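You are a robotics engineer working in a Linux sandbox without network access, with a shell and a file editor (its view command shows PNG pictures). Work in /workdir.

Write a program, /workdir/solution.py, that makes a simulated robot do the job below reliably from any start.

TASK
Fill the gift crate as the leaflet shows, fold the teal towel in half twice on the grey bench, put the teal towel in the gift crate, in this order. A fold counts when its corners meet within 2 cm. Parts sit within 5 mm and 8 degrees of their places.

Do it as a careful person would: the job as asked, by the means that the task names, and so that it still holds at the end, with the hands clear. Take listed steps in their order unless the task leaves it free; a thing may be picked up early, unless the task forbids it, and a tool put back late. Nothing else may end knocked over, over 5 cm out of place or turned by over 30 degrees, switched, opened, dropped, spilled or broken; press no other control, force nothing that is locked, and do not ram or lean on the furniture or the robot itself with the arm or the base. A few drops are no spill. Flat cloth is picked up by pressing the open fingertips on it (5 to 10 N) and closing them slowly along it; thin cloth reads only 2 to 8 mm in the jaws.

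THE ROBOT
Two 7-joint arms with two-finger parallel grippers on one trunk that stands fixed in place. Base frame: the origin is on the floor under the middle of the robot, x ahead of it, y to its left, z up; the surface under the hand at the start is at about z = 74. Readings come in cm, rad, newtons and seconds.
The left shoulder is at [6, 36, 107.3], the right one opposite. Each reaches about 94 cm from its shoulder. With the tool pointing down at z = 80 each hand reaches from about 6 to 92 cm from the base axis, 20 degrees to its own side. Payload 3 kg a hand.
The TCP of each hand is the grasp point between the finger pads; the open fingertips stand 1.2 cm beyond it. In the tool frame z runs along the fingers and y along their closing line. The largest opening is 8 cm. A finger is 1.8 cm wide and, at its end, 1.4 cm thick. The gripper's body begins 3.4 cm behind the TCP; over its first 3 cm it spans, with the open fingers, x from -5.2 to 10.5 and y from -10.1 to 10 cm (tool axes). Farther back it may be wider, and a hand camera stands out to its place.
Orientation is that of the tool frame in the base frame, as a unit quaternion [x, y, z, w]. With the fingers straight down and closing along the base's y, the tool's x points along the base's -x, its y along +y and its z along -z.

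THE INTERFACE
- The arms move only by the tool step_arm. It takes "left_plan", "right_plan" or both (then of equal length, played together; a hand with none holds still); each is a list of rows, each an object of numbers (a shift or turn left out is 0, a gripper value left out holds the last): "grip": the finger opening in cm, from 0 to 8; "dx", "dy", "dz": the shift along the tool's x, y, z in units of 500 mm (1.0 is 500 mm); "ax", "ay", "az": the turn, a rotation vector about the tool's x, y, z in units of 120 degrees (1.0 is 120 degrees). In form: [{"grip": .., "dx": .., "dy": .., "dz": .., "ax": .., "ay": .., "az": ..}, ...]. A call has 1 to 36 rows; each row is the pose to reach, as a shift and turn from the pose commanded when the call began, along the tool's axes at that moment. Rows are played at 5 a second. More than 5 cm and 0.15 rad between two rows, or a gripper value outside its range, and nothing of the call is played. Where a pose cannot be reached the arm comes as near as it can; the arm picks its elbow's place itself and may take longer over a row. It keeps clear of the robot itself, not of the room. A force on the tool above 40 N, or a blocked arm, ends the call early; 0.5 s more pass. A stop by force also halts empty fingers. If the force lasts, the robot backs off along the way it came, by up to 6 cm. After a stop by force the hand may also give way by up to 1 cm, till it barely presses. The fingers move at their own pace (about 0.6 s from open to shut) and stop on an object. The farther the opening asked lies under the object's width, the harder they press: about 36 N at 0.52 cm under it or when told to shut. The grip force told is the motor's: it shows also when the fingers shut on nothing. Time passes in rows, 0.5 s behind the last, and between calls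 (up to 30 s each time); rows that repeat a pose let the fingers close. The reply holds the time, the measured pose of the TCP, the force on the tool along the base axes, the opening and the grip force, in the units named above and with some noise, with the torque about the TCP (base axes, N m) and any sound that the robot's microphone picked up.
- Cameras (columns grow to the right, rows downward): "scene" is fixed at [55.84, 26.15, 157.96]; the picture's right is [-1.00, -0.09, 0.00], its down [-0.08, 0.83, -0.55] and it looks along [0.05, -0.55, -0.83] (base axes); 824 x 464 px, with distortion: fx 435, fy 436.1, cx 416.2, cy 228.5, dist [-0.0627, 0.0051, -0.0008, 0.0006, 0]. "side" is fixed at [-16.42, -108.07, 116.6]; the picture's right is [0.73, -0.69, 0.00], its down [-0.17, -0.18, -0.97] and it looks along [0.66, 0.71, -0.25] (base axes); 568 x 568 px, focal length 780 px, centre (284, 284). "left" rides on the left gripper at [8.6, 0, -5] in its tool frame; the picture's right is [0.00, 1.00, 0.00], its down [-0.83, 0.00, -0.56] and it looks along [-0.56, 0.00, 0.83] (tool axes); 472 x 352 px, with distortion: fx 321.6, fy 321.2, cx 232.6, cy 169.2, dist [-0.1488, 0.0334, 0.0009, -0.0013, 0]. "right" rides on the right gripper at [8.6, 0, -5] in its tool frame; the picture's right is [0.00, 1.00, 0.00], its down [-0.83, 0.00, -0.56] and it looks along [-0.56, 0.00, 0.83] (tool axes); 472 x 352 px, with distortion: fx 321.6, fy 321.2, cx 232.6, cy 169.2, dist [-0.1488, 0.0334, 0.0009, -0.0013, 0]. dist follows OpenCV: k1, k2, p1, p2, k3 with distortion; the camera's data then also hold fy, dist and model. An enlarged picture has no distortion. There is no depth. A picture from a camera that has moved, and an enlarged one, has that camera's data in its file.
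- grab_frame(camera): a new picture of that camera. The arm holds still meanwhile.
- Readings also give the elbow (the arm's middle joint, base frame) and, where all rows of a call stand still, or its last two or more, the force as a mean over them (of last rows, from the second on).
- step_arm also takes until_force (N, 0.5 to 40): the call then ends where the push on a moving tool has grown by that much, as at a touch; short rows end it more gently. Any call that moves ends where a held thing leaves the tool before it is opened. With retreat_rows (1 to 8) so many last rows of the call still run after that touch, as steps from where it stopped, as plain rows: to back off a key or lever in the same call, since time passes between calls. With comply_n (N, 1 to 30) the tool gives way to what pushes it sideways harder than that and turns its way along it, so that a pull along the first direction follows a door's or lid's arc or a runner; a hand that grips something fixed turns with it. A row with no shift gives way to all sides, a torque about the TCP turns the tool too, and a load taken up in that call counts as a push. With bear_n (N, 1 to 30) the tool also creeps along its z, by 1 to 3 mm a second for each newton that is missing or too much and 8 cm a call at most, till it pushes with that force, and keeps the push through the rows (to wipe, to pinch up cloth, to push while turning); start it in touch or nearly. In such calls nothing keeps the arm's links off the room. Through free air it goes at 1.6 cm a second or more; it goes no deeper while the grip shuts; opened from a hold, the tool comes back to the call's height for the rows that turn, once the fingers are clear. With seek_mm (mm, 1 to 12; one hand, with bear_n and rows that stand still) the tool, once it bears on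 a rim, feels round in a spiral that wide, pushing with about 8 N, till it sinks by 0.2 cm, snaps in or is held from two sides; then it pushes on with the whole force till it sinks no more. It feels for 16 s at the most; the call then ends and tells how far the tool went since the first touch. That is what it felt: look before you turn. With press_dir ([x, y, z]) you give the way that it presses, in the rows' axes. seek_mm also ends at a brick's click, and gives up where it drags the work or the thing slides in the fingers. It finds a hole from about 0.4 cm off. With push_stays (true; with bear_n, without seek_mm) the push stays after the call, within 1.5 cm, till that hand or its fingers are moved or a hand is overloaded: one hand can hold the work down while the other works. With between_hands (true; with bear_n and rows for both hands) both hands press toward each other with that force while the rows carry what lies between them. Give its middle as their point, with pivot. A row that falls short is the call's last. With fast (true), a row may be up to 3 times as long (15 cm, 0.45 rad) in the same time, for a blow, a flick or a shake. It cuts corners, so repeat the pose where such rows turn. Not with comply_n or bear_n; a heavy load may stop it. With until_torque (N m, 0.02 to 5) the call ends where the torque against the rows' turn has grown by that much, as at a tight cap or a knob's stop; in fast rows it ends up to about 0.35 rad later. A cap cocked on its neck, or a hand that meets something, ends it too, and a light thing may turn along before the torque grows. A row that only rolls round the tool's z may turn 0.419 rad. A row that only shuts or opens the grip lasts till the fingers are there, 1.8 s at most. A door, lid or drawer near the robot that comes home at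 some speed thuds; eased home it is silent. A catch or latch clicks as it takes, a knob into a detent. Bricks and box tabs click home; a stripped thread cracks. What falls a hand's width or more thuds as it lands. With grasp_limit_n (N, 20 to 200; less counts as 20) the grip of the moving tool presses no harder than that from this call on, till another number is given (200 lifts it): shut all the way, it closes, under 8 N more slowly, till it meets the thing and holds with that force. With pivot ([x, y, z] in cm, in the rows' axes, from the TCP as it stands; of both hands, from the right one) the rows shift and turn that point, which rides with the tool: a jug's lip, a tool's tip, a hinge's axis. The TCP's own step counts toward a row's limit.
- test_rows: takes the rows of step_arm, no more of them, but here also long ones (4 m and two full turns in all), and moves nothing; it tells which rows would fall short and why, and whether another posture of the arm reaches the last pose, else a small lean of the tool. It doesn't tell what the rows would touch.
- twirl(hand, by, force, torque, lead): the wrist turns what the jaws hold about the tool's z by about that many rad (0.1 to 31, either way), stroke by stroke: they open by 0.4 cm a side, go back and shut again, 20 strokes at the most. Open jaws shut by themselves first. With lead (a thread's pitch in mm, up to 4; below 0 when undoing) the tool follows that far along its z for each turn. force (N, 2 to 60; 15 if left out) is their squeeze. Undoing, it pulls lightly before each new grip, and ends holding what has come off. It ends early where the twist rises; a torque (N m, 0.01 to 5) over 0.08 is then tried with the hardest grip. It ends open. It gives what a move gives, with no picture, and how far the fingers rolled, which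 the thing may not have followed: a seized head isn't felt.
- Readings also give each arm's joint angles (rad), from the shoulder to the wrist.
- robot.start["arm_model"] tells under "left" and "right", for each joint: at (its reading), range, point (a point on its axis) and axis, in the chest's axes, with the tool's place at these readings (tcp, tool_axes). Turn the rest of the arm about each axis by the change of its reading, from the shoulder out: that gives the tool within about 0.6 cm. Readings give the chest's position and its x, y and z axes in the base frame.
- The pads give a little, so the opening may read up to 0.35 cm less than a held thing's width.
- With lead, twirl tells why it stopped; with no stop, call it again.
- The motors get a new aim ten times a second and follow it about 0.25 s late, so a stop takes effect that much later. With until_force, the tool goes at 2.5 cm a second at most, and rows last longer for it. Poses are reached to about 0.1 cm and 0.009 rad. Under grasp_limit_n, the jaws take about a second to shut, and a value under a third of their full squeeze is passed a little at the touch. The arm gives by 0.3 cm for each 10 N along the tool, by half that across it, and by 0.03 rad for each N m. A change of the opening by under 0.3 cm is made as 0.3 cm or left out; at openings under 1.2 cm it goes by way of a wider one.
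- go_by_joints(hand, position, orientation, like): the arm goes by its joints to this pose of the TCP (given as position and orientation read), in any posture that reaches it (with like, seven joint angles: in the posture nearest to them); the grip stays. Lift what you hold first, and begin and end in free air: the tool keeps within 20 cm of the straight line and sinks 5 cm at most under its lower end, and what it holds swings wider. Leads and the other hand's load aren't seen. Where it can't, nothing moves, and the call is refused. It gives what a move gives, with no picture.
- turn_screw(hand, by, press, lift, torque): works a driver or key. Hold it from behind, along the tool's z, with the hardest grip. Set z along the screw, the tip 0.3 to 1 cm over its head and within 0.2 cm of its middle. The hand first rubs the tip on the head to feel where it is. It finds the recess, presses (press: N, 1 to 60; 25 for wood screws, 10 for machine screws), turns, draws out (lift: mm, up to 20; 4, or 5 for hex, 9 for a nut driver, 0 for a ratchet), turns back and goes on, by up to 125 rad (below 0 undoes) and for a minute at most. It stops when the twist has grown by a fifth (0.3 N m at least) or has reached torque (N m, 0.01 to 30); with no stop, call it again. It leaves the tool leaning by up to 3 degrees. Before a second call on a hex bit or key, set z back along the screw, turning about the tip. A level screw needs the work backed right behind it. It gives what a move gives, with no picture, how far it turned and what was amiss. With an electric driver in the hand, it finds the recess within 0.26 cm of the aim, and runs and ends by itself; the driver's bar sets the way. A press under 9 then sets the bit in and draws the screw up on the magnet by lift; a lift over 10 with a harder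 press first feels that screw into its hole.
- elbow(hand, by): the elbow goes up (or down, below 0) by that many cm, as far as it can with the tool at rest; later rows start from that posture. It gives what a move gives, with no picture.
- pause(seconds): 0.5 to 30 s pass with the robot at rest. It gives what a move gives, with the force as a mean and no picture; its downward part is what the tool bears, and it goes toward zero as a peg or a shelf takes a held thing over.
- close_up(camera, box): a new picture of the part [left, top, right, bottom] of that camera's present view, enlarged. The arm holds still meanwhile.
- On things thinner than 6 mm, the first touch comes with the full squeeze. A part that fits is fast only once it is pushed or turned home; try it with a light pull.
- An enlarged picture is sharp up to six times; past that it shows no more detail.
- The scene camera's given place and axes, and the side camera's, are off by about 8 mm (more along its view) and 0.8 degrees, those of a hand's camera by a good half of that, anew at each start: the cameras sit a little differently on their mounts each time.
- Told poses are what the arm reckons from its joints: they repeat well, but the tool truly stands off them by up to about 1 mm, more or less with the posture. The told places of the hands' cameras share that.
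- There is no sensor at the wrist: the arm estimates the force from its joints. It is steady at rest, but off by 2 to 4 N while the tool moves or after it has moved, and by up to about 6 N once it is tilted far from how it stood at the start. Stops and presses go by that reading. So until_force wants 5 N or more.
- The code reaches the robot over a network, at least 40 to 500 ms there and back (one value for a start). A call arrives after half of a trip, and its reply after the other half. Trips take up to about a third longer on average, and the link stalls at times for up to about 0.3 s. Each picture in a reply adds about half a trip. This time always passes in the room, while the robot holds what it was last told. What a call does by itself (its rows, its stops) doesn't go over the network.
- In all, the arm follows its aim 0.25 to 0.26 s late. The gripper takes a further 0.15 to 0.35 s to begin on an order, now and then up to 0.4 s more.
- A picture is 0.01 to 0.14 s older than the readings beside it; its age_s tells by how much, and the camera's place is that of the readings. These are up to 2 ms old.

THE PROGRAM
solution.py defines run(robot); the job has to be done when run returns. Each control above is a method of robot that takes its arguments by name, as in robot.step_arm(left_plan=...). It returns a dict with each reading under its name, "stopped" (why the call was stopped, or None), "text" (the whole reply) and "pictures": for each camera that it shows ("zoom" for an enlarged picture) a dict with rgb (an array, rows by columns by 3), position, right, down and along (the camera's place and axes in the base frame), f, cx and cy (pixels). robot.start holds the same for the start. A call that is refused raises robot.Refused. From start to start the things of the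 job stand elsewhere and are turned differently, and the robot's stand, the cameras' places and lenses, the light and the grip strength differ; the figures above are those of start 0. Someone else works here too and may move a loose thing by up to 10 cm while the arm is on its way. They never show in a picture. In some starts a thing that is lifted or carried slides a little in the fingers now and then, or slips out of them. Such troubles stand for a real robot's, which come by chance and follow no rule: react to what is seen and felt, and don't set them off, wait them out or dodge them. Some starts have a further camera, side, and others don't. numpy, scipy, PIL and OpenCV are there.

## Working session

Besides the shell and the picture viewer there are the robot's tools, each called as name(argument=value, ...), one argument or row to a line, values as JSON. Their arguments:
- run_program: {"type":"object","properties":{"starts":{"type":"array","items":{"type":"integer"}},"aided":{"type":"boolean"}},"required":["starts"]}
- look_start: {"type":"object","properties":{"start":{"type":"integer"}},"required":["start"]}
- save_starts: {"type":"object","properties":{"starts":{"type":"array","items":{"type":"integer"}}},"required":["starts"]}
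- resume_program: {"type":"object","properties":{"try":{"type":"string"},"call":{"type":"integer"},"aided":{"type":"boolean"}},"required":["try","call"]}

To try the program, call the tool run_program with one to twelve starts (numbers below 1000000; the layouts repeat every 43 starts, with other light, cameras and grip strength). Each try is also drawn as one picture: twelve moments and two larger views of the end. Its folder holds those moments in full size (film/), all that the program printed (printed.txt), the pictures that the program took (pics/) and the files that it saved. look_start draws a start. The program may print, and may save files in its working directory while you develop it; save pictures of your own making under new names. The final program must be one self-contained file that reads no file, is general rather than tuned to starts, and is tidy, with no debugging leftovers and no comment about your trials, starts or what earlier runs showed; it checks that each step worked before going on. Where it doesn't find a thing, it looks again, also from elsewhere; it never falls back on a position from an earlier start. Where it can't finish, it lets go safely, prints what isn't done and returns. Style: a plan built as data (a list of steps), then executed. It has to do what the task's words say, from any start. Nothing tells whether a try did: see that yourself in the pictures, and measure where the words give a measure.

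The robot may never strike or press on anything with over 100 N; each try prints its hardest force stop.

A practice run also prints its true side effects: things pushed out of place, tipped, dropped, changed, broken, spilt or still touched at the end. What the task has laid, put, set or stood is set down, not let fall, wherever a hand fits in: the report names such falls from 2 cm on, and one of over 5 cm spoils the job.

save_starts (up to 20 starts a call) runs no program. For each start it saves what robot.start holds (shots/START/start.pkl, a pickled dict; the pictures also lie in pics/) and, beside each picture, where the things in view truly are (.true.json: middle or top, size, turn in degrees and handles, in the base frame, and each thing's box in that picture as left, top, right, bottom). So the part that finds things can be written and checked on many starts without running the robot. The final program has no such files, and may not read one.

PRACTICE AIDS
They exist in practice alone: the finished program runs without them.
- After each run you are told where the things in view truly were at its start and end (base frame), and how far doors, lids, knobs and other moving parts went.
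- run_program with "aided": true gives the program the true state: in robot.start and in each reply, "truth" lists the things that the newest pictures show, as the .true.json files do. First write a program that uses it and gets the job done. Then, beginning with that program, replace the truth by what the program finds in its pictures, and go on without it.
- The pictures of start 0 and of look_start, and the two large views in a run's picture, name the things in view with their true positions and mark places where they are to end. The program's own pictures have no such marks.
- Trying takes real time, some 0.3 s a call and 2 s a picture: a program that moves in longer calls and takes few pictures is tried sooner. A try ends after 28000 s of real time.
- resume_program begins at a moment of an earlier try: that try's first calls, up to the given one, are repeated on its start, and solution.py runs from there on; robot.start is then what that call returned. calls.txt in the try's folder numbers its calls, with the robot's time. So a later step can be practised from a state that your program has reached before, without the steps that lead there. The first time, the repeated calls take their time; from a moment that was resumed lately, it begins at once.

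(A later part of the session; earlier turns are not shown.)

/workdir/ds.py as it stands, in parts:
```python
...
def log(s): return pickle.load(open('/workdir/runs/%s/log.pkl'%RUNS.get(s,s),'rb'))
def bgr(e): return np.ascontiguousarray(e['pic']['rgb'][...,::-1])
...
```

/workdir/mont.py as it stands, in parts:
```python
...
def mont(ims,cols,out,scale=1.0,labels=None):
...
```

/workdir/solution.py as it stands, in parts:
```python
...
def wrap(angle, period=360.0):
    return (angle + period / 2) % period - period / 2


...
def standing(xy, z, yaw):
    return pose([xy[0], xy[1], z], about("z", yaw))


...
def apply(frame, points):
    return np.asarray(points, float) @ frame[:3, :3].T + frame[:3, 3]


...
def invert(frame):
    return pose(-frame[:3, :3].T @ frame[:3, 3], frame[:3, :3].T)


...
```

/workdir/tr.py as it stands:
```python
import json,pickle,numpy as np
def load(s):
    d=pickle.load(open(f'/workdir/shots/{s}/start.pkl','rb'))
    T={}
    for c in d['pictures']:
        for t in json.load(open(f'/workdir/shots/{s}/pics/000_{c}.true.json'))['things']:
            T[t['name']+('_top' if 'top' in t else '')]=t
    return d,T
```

```bash
cd /workdir && cat dev/x0.py dev/x1.py; for e in 8 10 11 13 16; do echo "#### e$e"; cat dev/e$e.py; done
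```

```text
import numpy as np, pickle, cv2, time
from scipy.spatial.transform import Rotation as Rot, Slerp
DOWN=np.diag([-1.,1,-1])
def rz(a): return Rot.from_euler('z',a,degrees=True).as_matrix()
def ry(a): return Rot.from_euler('y',a,degrees=True).as_matrix()
def rx(a): return Rot.from_euler('x',a,degrees=True).as_matrix()
def ori(yaw=0,pitch=0,roll=0):
    # pitch>0: fingers point away from the camera side (forward)
    return rz(yaw)@ry(-pitch)@rx(roll)@DOWN
class B:
    def __init__(s,robot):
        s.r=robot; s.st=dict(robot.start); s.log=[]; s.t0=time.time()
    def upd(s,r):
        s.st.update({k:v for k,v in r.items()}); return r
    def pose(s,h): return np.array(s.st[h+'_position']),Rot.from_quat(s.st[h+'_orientation']).as_matrix()
    def path(s,h,wps,step,astep=0.13):
        p,R=s.pose(h); out=[]
        for w in wps:
            q=np.array(w[0],float); Q=R if w[1] is None else w[1]
            rv=Rot.from_matrix(R.T@Q).as_rotvec()
            n=int(max(1,np.ceil(np.linalg.norm(q-p)/step),np.ceil(np.linalg.norm(rv)/astep)))
            for i in range(1,n+1): out.append((p+(q-p)*i/n,R@Rot.from_rotvec(rv*i/n).as_matrix(),w[2] if len(w)>2 else None))
            p,R=q,Q
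        return out
    def rows(s,h,ps,base=None):
        p,R=base or s.pose(h); rows=[]
        for q,Q,g in ps:
            d=R.T@(q-p)/50; a=Rot.from_matrix(R.T@Q).as_rotvec()/np.radians(120)
            row=dict(dx=d[0],dy=d[1],dz=d[2],ax=a[0],ay=a[1],az=a[2])
            if g is not None: row['grip']=g
            rows.append({k:float(v) for k,v in row.items()})
        return rows
    def play(s,P,**kw):
        n=max(len(v) for v in P.values())
        base={h:s.pose(h) for h in P}
        for i in range(0,n,36):
            a={}
            for h,v in P.items():
                v=v+[v[-1]]*(n-len(v)); ch=v[i:i+36]
                a[h+'_plan']=s.rows(h,ch,base[h]); base[h]=ch[-1][:2]
            r=s.upd(s.r.step_arm(**a,**kw))
            extra=[l for l in r['text'].split('\n') if not l.startswith(('time','left_','right_','chest','left joints','right joints','stopped'))]
            if extra: print('  !!',extra)
            if r['stopped']:
                if 'as much' not in r['stopped']: print('STOP',r['stopped'][:150])
                break
        return r
    def go(s,h,*wps,step=4,**kw): return s.play({h:s.path(h,wps,step)},**kw)
    def grip(s,h,g,n=1,**kw):
        w=s.st[h+'_width']
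        return s.upd(s.r.step_arm(**{h+'_plan':[{'grip':float(np.clip(w+(g-w)*(i+1)/n,0,8))} for i in range(n)]},**kw))
    def pic(s,c,box=None,tag=''):
        r=s.r.grab_frame(camera=c) if box is None else s.r.close_up(camera=c,box=[int(b) for b in box])
        p=list(r['pictures'].values())[0]; s.st['truth']=r.get('truth')
        s.log.append(dict(cam=c,tag=tag,pic=p,truth=r.get('truth'),st={k:v for k,v in s.st.items() if k not in('pictures','text','truth','arm_model')}))
        return p
    def T(s,n):
        for t in s.st.get('truth') or []:
            if t['name']==n and 'top' not in t: return t
    def say(s,h,tag=''):
        print(tag,h,'t',s.st['time'],'real %.0f'%(time.time()-s.t0),s.st[h+'_position'],'F',s.st[h+'_wrist_force'],'w',s.st[h+'_width'],s.st[h+'_finger_force'])
    def tw(s,tag=''):
        t=s.T('teal towel'); print(tag,t and (t['own_corners'],t['lies_open'],t['top_z'])); return t
    def save(s): pickle.dump(s.log,open('log.pkl','wb'))
def proj(p,X):
    d=np.atleast_2d(X)-p['position']; z=d@p['along']; x=d@p['right']/z; y=d@p['down']/z
    if 'dist' in p:
        r2=x*x+y*y; k=1+p['dist'][0]*r2+p['dist'][1]*r2*r2; x=x*k; y=y*k
    return np.c_[p['cx']+p['f']*x,p['cy']+p['f']*y]
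def yaw_of(d): return np.degrees(np.arctan2(d[1],d[0]))
def wrap(a,m=360): return (a+m/2)%m-m/2
def pinch(b,h,g,yaw,op=3.0,F=6,n=6,z0=78):
    o=ori(yaw)
    b.go(h,([g[0],g[1],84],o,op),([g[0],g[1],z0],o))
    b.go(h,([g[0],g[1],74.3],o),until_force=5,step=0.5)
    z=b.st[h+'_position'][2]
    r=b.upd(b.r.step_arm(**{h+'_plan':[{'grip':op}]*2+[{'grip':op-op*i/n} for i in range(1,n+1)]+[{'grip':0}]*2},bear_n=F))
    b.say(h,'pinch z%.2f'%z)
def top(b,x,y,h='left',z=108,tag='top'):
    p,_=b.pose(h)
    b.go(h,([p[0],p[1],max(p[2],88)],None),([x+2,y,z],ori(0,-20),8)); b.pic(h,tag=tag); return b.T('teal towel') if tag=='t' else b.tw(tag)
def both(b,L,R,step=3,**kw):
    # L,R: equal-length waypoint lists; synchronised
    P={'left':[],'right':[]}; cur={h:b.pose(h) for h in P}
    for wl,wr in zip(L,R):
        n=1
        for h,w in (('left',wl),('right',wr)):
            p,Q=cur[h]; T=Q if w[1] is None else w[1]
            n=max(n,int(np.ceil(np.linalg.norm(np.array(w[0])-p)/step)),int(np.ceil(Rot.from_matrix(Q.T@T).magnitude()/0.13)))
        for h,w in (('left',wl),('right',wr)):
            p,Q=cur[h]; T=Q if w[1] is None else w[1]; q=np.array(w[0],float); rv=Rot.from_matrix(Q.T@T).as_rotvec()
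            for i in range(1,n+1): P[h].append((p+(q-p)*i/n,Q@Rot.from_rotvec(rv*i/n).as_matrix(),w[2] if len(w)>2 else None))
            cur[h]=(q,T)
    return b.play(P,**kw)
def unit(v): return np.array(v)/np.linalg.norm(v)

RES=0.15
def ortho(p,c,half=30,z=74.3):
    a=np.arange(-half,half,RES); X,Y=np.meshgrid(c[0]+a,c[1]+a,indexing='ij')
    u=proj(p,np.c_[X.ravel(),Y.ravel(),np.full(X.size,z)]).astype(np.float32).reshape(*X.shape,2)
    return cv2.remap(p['rgb'],u[...,0],u[...,1],cv2.INTER_LINEAR),np.array(c[:2])-half
def outline(b,c):
    im,o=ortho(b.log[-1]['pic'],c); f=cv2.GaussianBlur(im,(0,0),1).astype(float)+3
    m=((np.log(f[...,1]/f[...,0])>0.4)&(np.log(f[...,2]/f[...,0])>0.4)).astype(np.uint8)
    cs=max(cv2.findContours(m,cv2.RETR_EXTERNAL,cv2.CHAIN_APPROX_NONE)[0],key=cv2.contourArea)
    P=cv2.approxPolyDP(cs,0.7/RES,True)[:,0,::-1]*RES+o
    print('area',round(cv2.contourArea(cs)*RES**2),np.round(P,1).tolist())
    return P
def hang_lay(b,h,g,yaw,start,end,L,yend=None,op=4,z0=78):
    pinch(b,h,g,yaw,op=op,z0=z0)
    start=np.array(start,float); end=np.array(end,float); d=unit(end-start)
    o=ori(wrap(yaw_of(d),180) if yend is None else yend)
    b.go(h,([*g,82],None),([*(g+start)/2,100],None),([*start,76+L+4],o),step=3); b.upd(b.r.pause(seconds=1)); b.say(h); b.pic('scene'); b.tw('hang')
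    b.go(h,([*(start+d*2),75+L],None),([*(start*.4+end*.6),86],None),([*(end-d*4),78.5],None),([*end,76.5],None),step=2)
    b.grip(h,3)

def stretch(b,mid,ax,w,z,OL=None,OR=None):
    mid=np.array(mid,float); ax=np.array(ax,float)
    def at(w): both(b,[([*(mid+ax*w/2),z],OL)]*3,[([*(mid-ax*w/2),z],OR)]*3); return (np.array(b.st['right_wrist_force'][:2])-b.st['left_wrist_force'][:2])@ax/2
    f0=at(w); L=[]
    while w<30:
        w+=1.2; f=at(w)-f0; L.append((round(w,1),round(float(f),1)))
        if f>3.5: break
    print('stretch',round(f0,1),L); w-=f/2.0-0.3; at(w); return w
def lay(b,mid,ax,w,d,L,travel):
    mid=np.array(mid,float); ax=np.array(ax,float); d=np.array(d,float)
    pr=[(0,75+L+3),(1,75+L-1),(travel*.6,75+L*.38),(travel*.87,79),(travel,76.3)]
    both(b,[([*(mid+ax*w/2+d*s),z],None) for s,z in pr],[([*(mid-ax*w/2+d*s),z],None) for s,z in pr],step=2)
    b.tw('laid')
    b.upd(b.r.step_arm(left_plan=[{'grip':3}]*3,right_plan=[{'grip':3}]*3))
    pl,_=b.pose('left');pr,_=b.pose('right')
    both(b,[(pl+[0,0,14],None)],[(pr+[0,0,14],None)]); b.go('right',([45,-25,100],ori(0)))
def pinch2(b,gl,gr,OL,OR,op=5,F=9,n=8):
    both(b,[([*gl,86],OL,op),([*gl,77],OL),([*gl,75.9],OL)],[([*gr,86],OR,op),([*gr,77],OR),([*gr,75.9],OR)])
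    rows=[{'grip':op}]*3+[{'grip':op-op*i/n} for i in range(1,n+1)]+[{'grip':0}]*2
    r=b.upd(b.r.step_arm(left_plan=rows,right_plan=rows,bear_n=F)); b.say('left');b.say('right')
def frame(b):
    t=b.T('teal towel'); top(b,t['centre'][0]+3,t['centre'][1],z=96,tag='t'); t=b.T('teal towel'); C=np.array(t['own_corners'])
    im,o=ortho(b.log[-1]['pic'],t['centre'],z=76); f=cv2.GaussianBlur(im,(0,0),1).astype(float)+3
    m=((np.log(f[...,1]/f[...,0])>0.4)&(np.log(f[...,2]/f[...,0])>0.4)).astype(np.uint8)
    cs=max(cv2.findContours(m,cv2.RETR_EXTERNAL,cv2.CHAIN_APPROX_NONE)[0],key=cv2.contourArea)
    Q=cv2.boxPoints(cv2.minAreaRect(cs))[:,::-1]*RES+o
    i=np.argmin(np.linalg.norm(Q-C[3,:2],axis=1)); a,c=Q[(i+1)%4]-Q[i],Q[i-1]-Q[i]
    if a[0]*c[1]-a[1]*c[0]<0: a,c=c,a
    D=C[:,None,:2]-C[None,:,:2]
    print('  rel',np.round((C[:3,:2]-C[3,:2])@np.c_[unit(a),unit(c)],1).tolist(),'z',C[:,2],'max %.1f'%np.linalg.norm(D,axis=2).max(),'size',np.round([np.linalg.norm(a),np.linalg.norm(c)],1))
    return Q[i],a,c   # corner, toward spine, toward first fold

def scoop_poses(pin,out,zt,op,r0,r1,n=10,gend=0,yawref=0):
    yaw=yaw_of(out)-90; sg=1
    if abs(wrap(yaw-yawref))>95: yaw-=180; sg=-1
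    yaw=wrap(yaw); P=[]
    for j in range(n+1):
        g=op+(gend-op)*j/n; R=ori(yaw,0,-sg*(r0+(r1-r0)*min(1,j/n*op/(op-1.5))))
        P.append((np.array([*pin,zt])-R@[0,-sg*max(g,1.0)/2,1.2],R,g))
    return P,yaw,sg
def scoop(b,h,pin,out,zt,op,r0,r1,F=9,n=12):
    P,yaw,sg=scoop_poses(pin,out,zt,op,r0,r1,n)
    p,o,_=P[0]
    b.go(h,(p+[0,0,9],o,op),(p+[0,0,2],o),(p+[0,0,.5],o))
    b.upd(b.r.step_arm(**{h+'_plan':[{'grip':op}]*4},bear_n=F)); b.say(h,'pressed'); b.pic(h)
    base=P[0][:2]
    b.upd(b.r.step_arm(**{h+'_plan':b.rows(h,P+[P[-1]]*2,base)},bear_n=F)); b.say(h,'shut'); b.pic(h)
    return P,yaw,sg
#### e8
def run(robot):
    b=B(robot); x0=39; yc=15; b.pic('left'); t=b.tw(); C=np.array(t['own_corners'])[:,:2]
    ax=unit(C[1]-C[0]); n=np.array([-ax[1],ax[0]])
    gl=C[1]+(n-ax)*1.6; gr=C[0]+(n+ax)*1.6
    b.go('left',([*gl,95],ori(yaw_of(-n)+45)))
    pinch2(b,gl,gr,ori(yaw_of(-n)+45),ori(yaw_of(-n)-45)); b.pic('left'); b.pic('right')
    m=np.array([x0+6,yc]); ax=np.array([0,1.]); w=26
    both(b,[([*gl,80],None),([*(m+ax*13+[8,0]),98],None),([*(m+ax*13),109],ori(45))],[([*gr,80],None),([*(m-ax*13+[8,0]),98],None),([*(m-ax*13),109],ori(-45))])
    w=stretch(b,m,ax,24,109); b.pic('left'); b.pic('right'); b.tw()
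    lay(b,m,ax,w,[1,0],28,28)
    top(b,x0+18,yc,z=110); outline(b,[x0+18,yc])
    b.save()
#### e10
def run(robot):
    b=B(robot); x0=39; yc=13; b.pic('left'); t=b.tw(); C=np.array(t['own_corners'])[:,:2]
    ax=unit(C[1]-C[0]); n=np.array([-ax[1],ax[0]])
    gl=C[1]+(n-ax)*2; gr=C[0]+(n+ax)*2
    o=ori(yaw_of(-ax))
    b.go('left',([*gl,95],o)); b.go('right',([*gr,95],o))
    pinch2(b,gl,gr,o,o)
    m=np.array([x0+32,yc]); ax=np.array([0,1.]); o=ori(-90)
    both(b,[([*gl,80],None),([*(m+ax*12),109],o)],[([*gr,80],None),([*(m-ax*12),109],o)])
    w=stretch(b,m,ax,24,109); b.pic('left'); b.pic('right'); b.tw()
    lay(b,m,ax,w,[-1,0],27,26)
    top(b,x0+18,yc,z=110); outline(b,[x0+18,yc])
    b.save()
#### e11
def run(robot):
    b=B(robot); x0=39; yc=13; b.pic('left'); t=b.tw(); C=np.array(t['own_corners'])[:,:2]
    ax=unit(C[2]-C[3]); n=unit(C[2]+C[3]-C[0]-C[1])
    gl=C[1]+(n*2-ax*2.2); gr=C[0]+(n*2+ax*2.2)
    o=ori(yaw_of(-ax))
    b.go('left',([*gl,90],o)); b.go('right',([*gr,90],o))
    pinch2(b,gl,gr,o,o); b.pic('left'); t=b.tw('pinched'); C=np.array(t['own_corners'])[:,:2]
    el=C[2]-n*4.5-ax*2.2; er=C[3]-n*4.5+ax*2.2
    pr=[(0,78),(.15,82),(.5,86.5),(.8,83)]
    both(b,[([*(gl+(el-gl)*s),z],None) for s,z in pr],[([*(gr+(er-gr)*s),z],None) for s,z in pr],step=2); b.pic('left'); b.pic('right'); t=b.tw('mid'); C=np.array(t['own_corners'])[:,:2]
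    el=C[2]-n*4.5-ax*2.2; er=C[3]-n*4.5+ax*2.2
    both(b,[([*(el-n),79],None),([*el,76.8],None)],[([*(er-n),79],None),([*er,76.8],None)],step=1.5); b.pic('left'); b.tw('down'); b.say('left'); b.say('right')
    rows=[{'grip':g} for g in (1,2,3,4,5,5)]
    b.upd(robot.step_arm(left_plan=rows,right_plan=rows)); b.pic('left'); b.tw('open')
    both(b,[([*el,80],None),([*el,90],None)],[([*er,80],None),([*er,90],None)],step=2); b.go('right',([45,-25,100],ori(0)))
    t=top(b,x0+22,yc,z=106); outline(b,[x0+18,yc]); b.pic('scene')
    C=np.array(t['own_corners'])[:,:2]; P=outline(b,[x0+18,yc])
    # second fold: left short edge onto the right one
    ax=unit(C[2]-C[3]); n=np.array([ax[1],-ax[0]]); depth=((C[2]-P)@n).max(); print('depth',depth)
    g=(C[1]+C[2])/2-n*depth/2-ax*2; o=ori(yaw_of(n))
    b.go('left',([*g,86],o,5),([*g,77],o),([*g,76.4],o))
    b.upd(robot.step_arm(left_plan=[{'grip':5}]*3+[{'grip':5-5*j/8} for j in range(1,9)]+[{'grip':0}]*2,bear_n=9)); b.say('left'); b.pic('left'); t=b.tw('pinched2'); C=np.array(t['own_corners'])[:,:2]
    e=(C[0]+C[3])/2-n*depth/2+ax*4.5
    b.go('left',*[([*(g+(e-g)*s),z],None) for s,z in pr],step=2); b.pic('left'); t=b.tw('mid2'); b.pic('scene'); b.say('left')
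    b.go('left',([*(e+ax),80],None),([*e,77.6],None),step=1.5); b.pic('left'); b.tw('down')
    b.upd(robot.step_arm(left_plan=rows)); b.go('left',([*e,88],None),step=2)
    t=top(b,x0+22,yc-7,z=96); b.pic('scene')
    b.save()
#### e13
def run(robot):
    b=B(robot); x0=39; yc=13
    roll,op,ins=9,4.5,1.7
    t=top(b,x0+22,yc,z=106,tag='t'); C=np.array(t['own_corners'])[:,:2]
    ax=unit(C[2]-C[3]); n=np.array([ax[1],-ax[0]]); depth=13.4
    g=(C[1]+C[2])/2-n*(depth/2-1.0)-ax*ins; o=ori(yaw_of(n),0,-roll)
    b.go('left',([*g,86],o,op),([*g,77.5],o),([*g,76.5],o))
    b.upd(robot.step_arm(left_plan=[{'grip':op}]*3+[{'grip':op-op*j/8} for j in range(1,9)]+[{'grip':0}]*2,bear_n=9)); b.say('left',(roll,op,ins)); b.pic('left')
    t=b.tw('pinched2'); C=np.array(t['own_corners'])[:,:2]
    e=(C[0]+C[3])/2-n*(depth/2-1.0)+ax*4.0
    pr=[(0,78),(.15,82.5),(.5,87.5),(.8,84)]
    b.go('left',*[([*(g+(e-g)*s),z],ori(yaw_of(n),0,20*s)) for s,z in pr],step=2); b.pic('left'); t=b.tw('mid2'); b.pic('scene',[380,60,600,200]); b.say('left')
    C=np.array(t['own_corners'])[:,:2];e=(C[0]+C[3])/2-n*(depth/2-1.0)+ax*4.0
    b.go('left',([*(e+ax),80.5],None),([*e,77.8],None),step=1.5); b.pic('left'); b.tw('down'); b.say('left')
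    rows=[{'grip':g} for g in (1,2,3,4,5,5)]
    b.upd(robot.step_arm(left_plan=rows)); b.pic('left'); b.go('left',([*e,88],None),step=2)
    t=top(b,x0+22,yc-7,z=96); b.pic('scene',[380,60,600,200]); P=outline(b,[61,10]); C=np.array(t['own_corners'])[:,:2]
    s=((P-C[3])@ax).max(); print('len',s)
    op=6; g=C[3]+ax*(s-2.5)-n*depth/2; o=ori(yaw_of(n),0,-10)
    b.go('left',([*g,86],o,op),([*g,78.5],o),([*g,77.5],o))
    b.upd(robot.step_arm(left_plan=[{'grip':op}]*3+[{'grip':op-op*j/8} for j in range(1,9)]+[{'grip':0}]*2,bear_n=9)); b.say('left','spine'); b.pic('left'); b.tw()
    o=ori(yaw_of(n))
    b.go('left',([*(g-ax*2),82],o),([*(g-ax*8),96],o),step=2); b.pic('left'); b.pic('side');b.tw('hang'); b.say('left')
    c=np.array([53.6,-19.5]); o=ori(0)
    b.go('left',([*(c+[0,-5]),96],o),step=3); b.tw('hang')
    b.go('left',([*(c+[0,-5]),88],o),([*(c+[0,-2]),83],o),([*(c+[0,2]),79.5],o),([*(c+[0,3.5]),78],o),step=1.5); b.pic('left'); b.tw('in'); b.say('left')
    b.upd(robot.step_arm(left_plan=rows)); b.go('left',([*(c+[0,3.5]),90],None),step=2)
    t=top(b,*c,z=96); b.pic('scene',[340,160,560,300])
#### e16
def carry(b,pin,out,op,r0,r1):
    P,yaw,sg=scoop(b,'left',pin,out,75.5,op,r0,r1); b.tw('pinched'); b.pic('scene',[400,60,600,180])
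    g=b.pose('left')[0][:2]; z=b.pose('left')[0][2]; o=P[-1][1]
    b.go('left',([*(g-out*1),81],o),([*(g-out*6),88],o),([*(g-out*11),94],o),step=2); b.upd(b.r.pause(seconds=1)); b.pic('scene',[400,20,620,160]); b.tw('hang')
    b.go('left',([*(g-out*11),88],None),([*(g-out*7),84],o),([*(g-out*2),80],o),([*(g),z+0.3],o),step=1.5); b.tw('down'); b.pic('scene',[400,60,600,180])
    b.upd(b.r.step_arm(left_plan=b.rows('left',P[::-1],P[-1][:2])))
def run(robot):
    b=B(robot); b.go('right',([40,-45,105],ori(0))); b.pic('left')
    for v in VAR:
        p,a,c=frame(b); ea,ec=unit(a),unit(c); print(v)
        if v[0]=='spine': carry(b,p+a+c/2-ea*v[1],ea,*v[2:])
        if v[0]=='side': carry(b,p+c+a/2-ec*v[1],ec,*v[2:])
        if v[0]=='open': carry(b,p+a/2+ec*v[1],-ec,*v[2:])
        if v[0]=='end': carry(b,p+c/2+ea*v[1],-ea,*v[2:])
    frame(b)
VAR=[('end',4.5,6.0,10,18),('end',4.0,5.5,10,18)]
```

```bash
cd /workdir && cat mp.py mont.py; ls runs | tr '\n' ' '; for e in 6 7; do echo "#### e$e"; cat dev/e$e.py; done; for r in 009 010 011 014; do for d in runs/${r}_*; do echo == $d; cut -c1-220 $d/printed.txt | grep -E "area|top |laid|stretch"; done; done
```

```text
import sys,glob,cv2,os
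from mont import mont
# mp.py [run prefix or -] cols height indices...
run=sorted(glob.glob('/workdir/runs/*'))[-1] if sys.argv[1]=='-' else glob.glob('/workdir/runs/'+sys.argv[1]+'*')[0]
cols,H=int(sys.argv[2]),int(sys.argv[3])
fs=sorted(glob.glob(run+'/pics/*.png'),key=lambda f:(int(os.path.basename(f).split('_')[0]),f))
fs=[f for f in fs if not os.path.basename(f).startswith('000_')]
sel=[]
for a in sys.argv[4:] or [':']:
    sel+= eval('fs[%s]'%a) if ':' in a else [fs[int(a)]]
ims=[]
for f in sel:
    i=cv2.imread(f); s=min(H/i.shape[0],H*1.35/i.shape[1]); ims.append(cv2.resize(i,None,fx=s,fy=s,interpolation=cv2.INTER_AREA))
mont(ims,cols,'/workdir/v/a.png',1,[os.path.basename(f)[:-4] for f in sel]); print(run,len(fs))
import sys,cv2,numpy as np
def mont(ims,cols,out,scale=1.0,labels=None):
    ims=[cv2.resize(i,None,fx=scale,fy=scale,interpolation=cv2.INTER_AREA if scale<1 else cv2.INTER_CUBIC) for i in ims]
    h=max(i.shape[0] for i in ims);w=max(i.shape[1] for i in ims)
    rows=(len(ims)+cols-1)//cols
    M=np.zeros((rows*h,cols*w,3),np.uint8)
    for k,i in enumerate(ims):
        if i.ndim==2:i=cv2.cvtColor(i,cv2.COLOR_GRAY2BGR)
        i=i.copy()
        if labels: cv2.putText(i,str(labels[k]),(4,16),0,0.5,(0,255,255),1)
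        M[k//cols*h:k//cols*h+i.shape[0],k%cols*w:k%cols*w+i.shape[1]]=i
    cv2.imwrite(out,M)
if __name__=='__main__':
    out,cols,scale=sys.argv[1],int(sys.argv[2]),float(sys.argv[3])
    fs=sys.argv[4:]
    mont([cv2.imread(f) for f in fs],cols,out,scale,[f[-30:] for f in fs])
004_start1 005_start1 006_start1 007_start1 008_start11 009_start1 010_start11 011_start11 012_start11 013_start11 014_start11 015_start11 016_start11 017_start11 018_start11 019_start11 020_start11 021_start3 022_start3 023_start17 023_start3 024_start3 025_start17 025_start3 026_start0 026_start11 026_start18 026_start23 026_start29 026_start33 026_start36 026_start42 028_start0 028_start11 028_start33 028_start36 028_start42 029_start100 029_start101 029_start102 029_start103 029_start104 029_start105 029_start11 029_start36 030_start100 030_start106 030_start107 030_start108 030_start109 030_start110 030_start112 030_start113 #### e6
def run(robot):
    b=B(robot); t=b.tw(); C=np.array(t['own_corners'])[:,:2]; m=np.array(t['centre'][:2])
    cr=b.T('gift crate')['centre']; x0=b.T('toiletries holder')['centre'][0]-20; y0=cr[1]+11.1
    top(b,*m,z=100); P=outline(b,m)
    p2=P[np.argmax((P-m)@unit([-1,1.2]))]; print(p2)
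    d2=unit(m-p2); g2=p2+2.2*d2; d3=unit(m-C[3]); g3=C[3]+2.2*d3
    y2=wrap(yaw_of(d2),180); y3=wrap(yaw_of(d3),180); print(y2,y3)
    pinch(b,'left',g2,y2,op=4,z0=80)
    b.go('left',([*g2,78],None),([*(g2-2*d2),80],None),step=2); b.pic('scene'); t=b.tw()
    g3=np.array(t['own_corners'])[3,:2]+2.2*d3
    b.go('right',([60,-15,100],ori(y3)))
    pinch(b,'right',g3,y3,op=4,z0=79)
    yc=y0+22
    both(b,[([*(g2-2*d2),92],None),([x0+22,yc+11,108],ori(-20))],[([*g3,92],None),([x0+22,yc-11,108],ori(20,10))])
    b.say('left');b.say('right'); b.pic('scene'); b.pic('side'); b.tw()
    for w in np.arange(12,19,0.75):
        both(b,[([x0+22,yc+w,108],None)]*2,[([x0+22,yc-w,108],None)]*2); b.pic('left'); b.say('left',w);b.say('right')
        if b.st['left_wrist_force'][1]<-8: break
    b.pic('side'); b.tw()
    b.save()
#### e7
def run(robot):
    b=B(robot); x0=39; yc=13.6
    both(b,[([x0+28,yc+12,104],None)],[([x0+28,yc-12,104],None)])
    lay(b,[x0+28,yc],[0,1],24,[-1,0],24,24)
    top(b,x0+16,yc); outline(b,[x0+16,yc]); b.pic('scene')
    b.save()
== runs/009_start1
area 406 [[45.6, -6.4], [48.2, -1.2], [65.6, 16.2], [58.0, 32.4], [48.0, 27.6], [44.4, -4.2]]
  !! ['left hand out of reach, approached as far as the arm can: row 7 (row 7: the arm is stretched; short by 3.4 cm and 0.087 rad)']
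top ([[55.1, 18.8, 74.3], [74.5, 19.8, 74.3], [77.3, 19.9, 76.7], [51.7, 5.9, 76.7]], 0.46, 77.2)
area 218 [[62.4, 24.7], [62.6, 8.5], [81.0, 12.1], [80.9, 14.0], [82.4, 14.6], [82.4, 15.8], [79.1, 17.5], [77.3, 20.4], [75.4, 19.8], [68.3, 23.8]]
== runs/010_start11
  !! ['left hand out of reach, approached as far as the arm can: row 7 (row 7: the arm is stretched; short by 2.9 cm and 0.07 rad)']
top ([[54.9, -0.2, 75.9], [56.9, 8.3, 74.2], [52.3, 4.7, 74.3], [72.3, -1.6, 74.4]], 0.24, 79.8)
area 181 [[56.4, 15.6], [53.2, 9.8], [53.8, 6.8], [54.6, 6.7], [54.8, 2.2], [56.8, -0.8], [55.6, -0.8], [58.6, -3.7], [63.8, 1.1], [69.6, -3.2], [71.6, -2.3], [72.0, -1.1], [66.2, 7.4], [61.6, 10.0], [57.6, 15.7]]
== runs/011_start11
laid ([[63.5, 4.8, 74.3], [55.5, 33.4, 74.3], [49.7, 20.3, 74.3], [44.9, 3.1, 75.1]], 0.64, 77.7)
top ([[63.4, 4.8, 74.3], [55.9, 33.6, 74.3], [49.7, 20.4, 74.3], [36.4, -0.4, 70.6]], 0.77, 76.3)
area 592 [[39.7, 0.2], [63.6, 4.9], [60.0, 21.7], [56.2, 32.8], [41.5, 28.9], [39.7, 20.5]]
== runs/014_start11
stretch 0.6 [(25.2, 0.3), (26.4, 5.2)]
laid ([[45.1, -1.0, 75.2], [45.2, 26.7, 74.8], [69.0, 29.5, 74.3], [70.1, -0.3, 74.6]], 0.88, 77.1)
top ([[40.9, -1.3, 74.6], [40.0, 27.3, 75.4], [69.1, 29.5, 74.3], [70.1, -0.3, 74.6]], 1.0, 75.4)
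area 826 [[41.0, 26.9], [42.0, -1.2], [70.4, -0.1], [69.3, 28.8]]
```

```bash
cd /workdir && python - <<'E'
import pickle,numpy as np,cv2
from mont import mont
ims=[];lab=[]
for r in ['010_start11','011_start11','014_start11','009_start1']:
    L=pickle.load(open('runs/%s/log.pkl'%r,'rb'))
    for e in L:
        if e['tag']=='top' : ims.append(np.ascontiguousarray(e['pic']['rgb'][...,::-1])); lab.append(r)
from ds import log,bgr
for s in (3,17,0,18,23,29,36):
    L=log(s); e=[e for e in L if e['tag']=='towel']
    if e: ims.append(bgr(e[0])); lab.append(str(s))
print(len(ims)); mont(ims[:12],4,'v/a.png',0.85,lab)
E
cut -c1-200 runs/010_start11/printed.txt | head -20; sed -n '/^def run/,$p' runs/010_start11/solution.py
```

```text
11
 ([[54.9, -0.2, 75.9], [56.9, 8.3, 74.2], [52.3, 4.7, 74.3], [72.3, -1.6, 74.4]], 0.24, 79.8)
  !! ['left hand out of reach, approached as far as the arm can: row 7 (row 7: the arm is stretched; short by 2.9 cm and 0.07 rad)']
top ([[54.9, -0.2, 75.9], [56.9, 8.3, 74.2], [52.3, 4.7, 74.3], [72.3, -1.6, 74.4]], 0.24, 79.8)
area 181 [[56.4, 15.6], [53.2, 9.8], [53.8, 6.8], [54.6, 6.7], [54.8, 2.2], [56.8, -0.8], [55.6, -0.8], [58.6, -3.7], [63.8, 1.1], [69.6, -3.2], [71.6, -2.3], [72.0, -1.1], [66.2, 7.4], [61.6, 10.0], 
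[56.45 15.55]
-71.56505117707802 -28.73979529168804
pinch z76.25 left t 11.3 real 13 [57.18, 13.47, 76.04] F [-0.4, -0.8, 5.6] w 0.55 20.1
 ([[54.8, 1.8, 75.7], [56.4, 10.5, 74.3], [52.0, 8.2, 74.3], [71.6, -1.1, 74.4]], 0.23, 80.9)
pinch z75.65 right t 27.5 real 45 [69.71, -0.01, 75.7] F [2.3, 0.2, 5.7] w 0.7 10.6
 left t 30.7 real 53 [61.11, 24.56, 107.97] F [1.3, -2.5, 0.3] w 0.49 32.4
 right t 30.7 real 53 [61.22, 2.66, 107.49] F [0.3, 0.9, 0.0] w 0.69 9.4
 ([[59.3, 7.7, 82.6], [59.8, 32.2, 93.3], [60.4, 21.2, 98.3], [62.9, 4.2, 106.1]], 0.14, 108.8)
12.0 left t 31.8 real 57 [61.05, 25.58, 108.0] F [0.0, -5.1, 1.0] w 0.5 32.1
 right t 31.8 real 57 [61.08, 1.72, 108.1] F [0.6, 1.8, -1.4] w 0.7 9.7
12.75 left t 32.8 real 60 [61.11, 26.25, 107.98] F [-0.8, -7.2, -1.1] w 0.5 32.0
 right t 32.8 real 60 [61.03, 1.0, 107.97] F [0.6, 4.0, -1.5] w 0.73 11.0
13.5 left t 33.8 real 63 [61.12, 26.89, 108.05] F [0.1, -10.7, 0.5] w 0.53 32.1
 right t 33.8 real 63 [61.08, 0.24, 108.02] F [1.6, 7.7, -1.2] w 0.74 11.9
 ([[58.7, 9.1, 84.5], [59.2, 32.9, 92.6], [61.4, 20.2, 100.5], [62.8, 1.7, 106.6]], 0.11, 108.8)
def run(robot):
    b=B(robot); t=b.tw(); C=np.array(t['own_corners'])[:,:2]; m=np.array(t['centre'][:2])
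    cr=b.T('gift crate')['centre']; x0=b.T('toiletries holder')['centre'][0]-20; y0=cr[1]+11.1
    top(b,*m,z=100); P=outline(b,m)
    p2=P[np.argmax((P-m)@unit([-1,1.2]))]; print(p2)
    d2=unit(m-p2); g2=p2+2.2*d2; d3=unit(m-C[3]); g3=C[3]+2.2*d3
    y2=wrap(yaw_of(d2),180); y3=wrap(yaw_of(d3),180); print(y2,y3)
    pinch(b,'left',g2,y2,op=4,z0=80)
    b.go('left',([*g2,78],None),([*(g2-2*d2),80],None),step=2); b.pic('scene'); t=b.tw()
    g3=np.array(t['own_corners'])[3,:2]+2.2*d3
    b.go('right',([60,-15,100],ori(y3)))
    pinch(b,'right',g3,y3,op=4,z0=79)
    yc=y0+22
    both(b,[([*(g2-2*d2),92],None),([x0+22,yc+11,108],ori(-20))],[([*g3,92],None),([x0+22,yc-11,108],ori(20,10))])
    b.say('left');b.say('right'); b.pic('scene'); b.pic('side'); b.tw()
    for w in np.arange(12,19,0.75):
        both(b,[([x0+22,yc+w,108],None)]*2,[([x0+22,yc-w,108],None)]*2); b.pic('left'); b.say('left',w);b.say('right')
        if b.st['left_wrist_force'][1]<-8: break
    b.pic('side'); b.tw()
    b.save()
```

View /workdir/v/a.png

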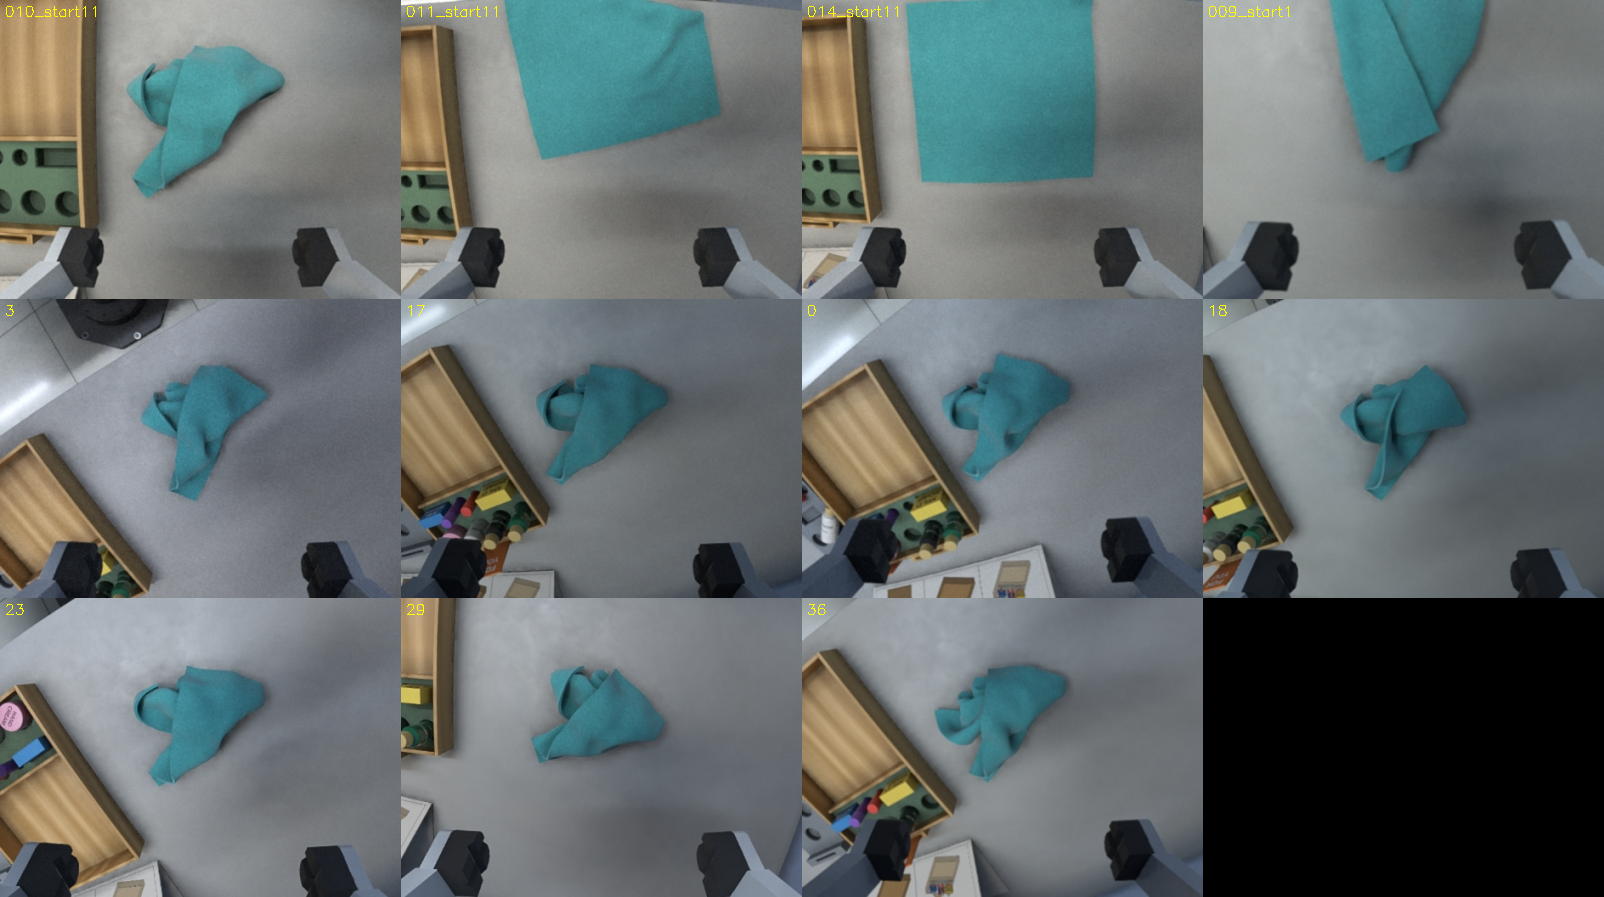

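```bash
cd /workdir && python mp.py 015 4 300 : ; cut -c1-200 runs/015_start11/printed.txt; python - <<'E'
import numpy as np
from solution import *
from ds import true_bodies
from tr import load
import collections
R=collections.defaultdict(list)
for n in range(43):
    st,T=load(n); c=T['gift crate']; a=45 if n==33 else 0; F=invert(standing(c['centre'],0,a))
    for k,t in T.items():
        if 'centre' in t: R[k].append([*apply(F,t['centre'])[:2],wrap(t.get('yaw',0)-a,180)])
for k,v in R.items():
    v=np.array(v); 
    if len(v)<43 or 'leaf' in k or 'hold' in k or 'crate' in k or 'cloth' in k or 'bench' in k: print(k,len(v),v.min(0).round(0),v.max(0).round(0))
print([t for k,t in T.items() if 'leaf' in k or 'bench' in k])
E
```

```text
/workdir/runs/015_start11 15
 ([[40.9, -1.3, 74.6], [40.0, 27.3, 75.4], [69.1, 29.5, 74.3], [70.1, -0.3, 74.6]], 1.0, 75.4)
 left t 282.8 real 31 [42.11, 25.24, 75.52] F [2.4, -1.8, 8.9] w 0.71 9.2
 right t 282.8 real 31 [43.01, 1.07, 75.58] F [-0.6, -0.9, 9.5] w 0.69 10.0
pinched ([[43.1, -0.8, 75.7], [41.7, 27.2, 76.0], [67.3, 29.4, 74.3], [68.5, -0.5, 74.6]], 0.92, 76.0)
mid ([[59.8, -0.3, 82.5], [58.3, 28.5, 82.9], [67.0, 29.1, 74.3], [67.9, -0.7, 74.6]], 0.5, 82.9)
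down ([[63.6, -0.5, 77.0], [62.3, 28.6, 77.2], [67.0, 29.1, 74.3], [67.9, -0.7, 74.5]], 0.49, 77.2)
 left t 288.1 real 45 [62.68, 26.64, 76.85] F [0.7, -3.5, 1.1] w 0.69 8.0
 right t 288.1 real 45 [63.32, 1.27, 76.88] F [-1.9, 2.0, 1.4] w 0.63 8.1
open ([[65.5, -0.6, 75.7], [65.4, 28.4, 78.6], [67.0, 29.1, 74.3], [67.6, -0.8, 74.6]], 0.49, 78.6)
top ([[67.2, -0.5, 74.9], [67.5, 28.9, 74.7], [67.0, 29.1, 74.3], [67.6, -0.8, 74.3]], 0.5, 76.2)
area 416 [[53.7, 28.4], [54.3, -0.9], [67.8, -0.7], [67.9, 28.3]]
area 436 [[53.8, 30.6], [54.2, 0.2], [56.0, -0.9], [67.6, -0.8], [67.9, 29.4], [67.0, 30.1], [58.4, 29.4]]
depth 13.426226801062802
 left t 320.6 real 87 [60.83, 26.75, 76.03] F [1.6, -3.2, 9.2] w 0.45 19.8
pinched2 ([[67.6, 1.7, 74.9], [65.8, 30.8, 74.8], [66.7, 31.3, 74.3], [68.0, 1.4, 74.3]], 0.5, 76.5)
mid2 ([[67.8, 2.1, 74.9], [66.6, 13.3, 81.6], [70.1, 21.4, 74.3], [68.2, 1.8, 74.3]], 0.36, 83.0)
 left t 323.8 real 95 [60.86, 10.22, 82.56] F [1.5, -0.1, 0.9] w 0.43 19.1
down ([[67.8, 2.0, 74.9], [66.9, 7.6, 78.7], [69.7, 19.6, 74.3], [68.2, 1.8, 74.3]], 0.32, 78.7)
top ([[67.8, 2.0, 74.9], [67.1, 1.9, 76.2], [70.1, 19.4, 74.3], [68.2, 1.8, 74.3]], 0.33, 78.6)
gift crate 43 [  0.   0. -90.] [ 0.  0. 89.]
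toiletries holder 36 [ -4. -23. -90.] [  1. -19.  89.]
gift set leaflet 11 [ 31. -17. -89.] [36. -1. 86.]
[{'name': 'grey bench', 'top': [68.5, -33.5, 74.0], 'size': [181.0, 79.0], 'yaw': -90.0}, {'name': 'gift set leaflet', 'centre': [80.0, -24.0, 87.3], 'size': [42.0, 19.3, 26.5], 'yaw': -87.0, 'tilt': 0, 'foot_top_z': [74.0, 100.5], 'box': [306, 206, 494, 373]}]
```

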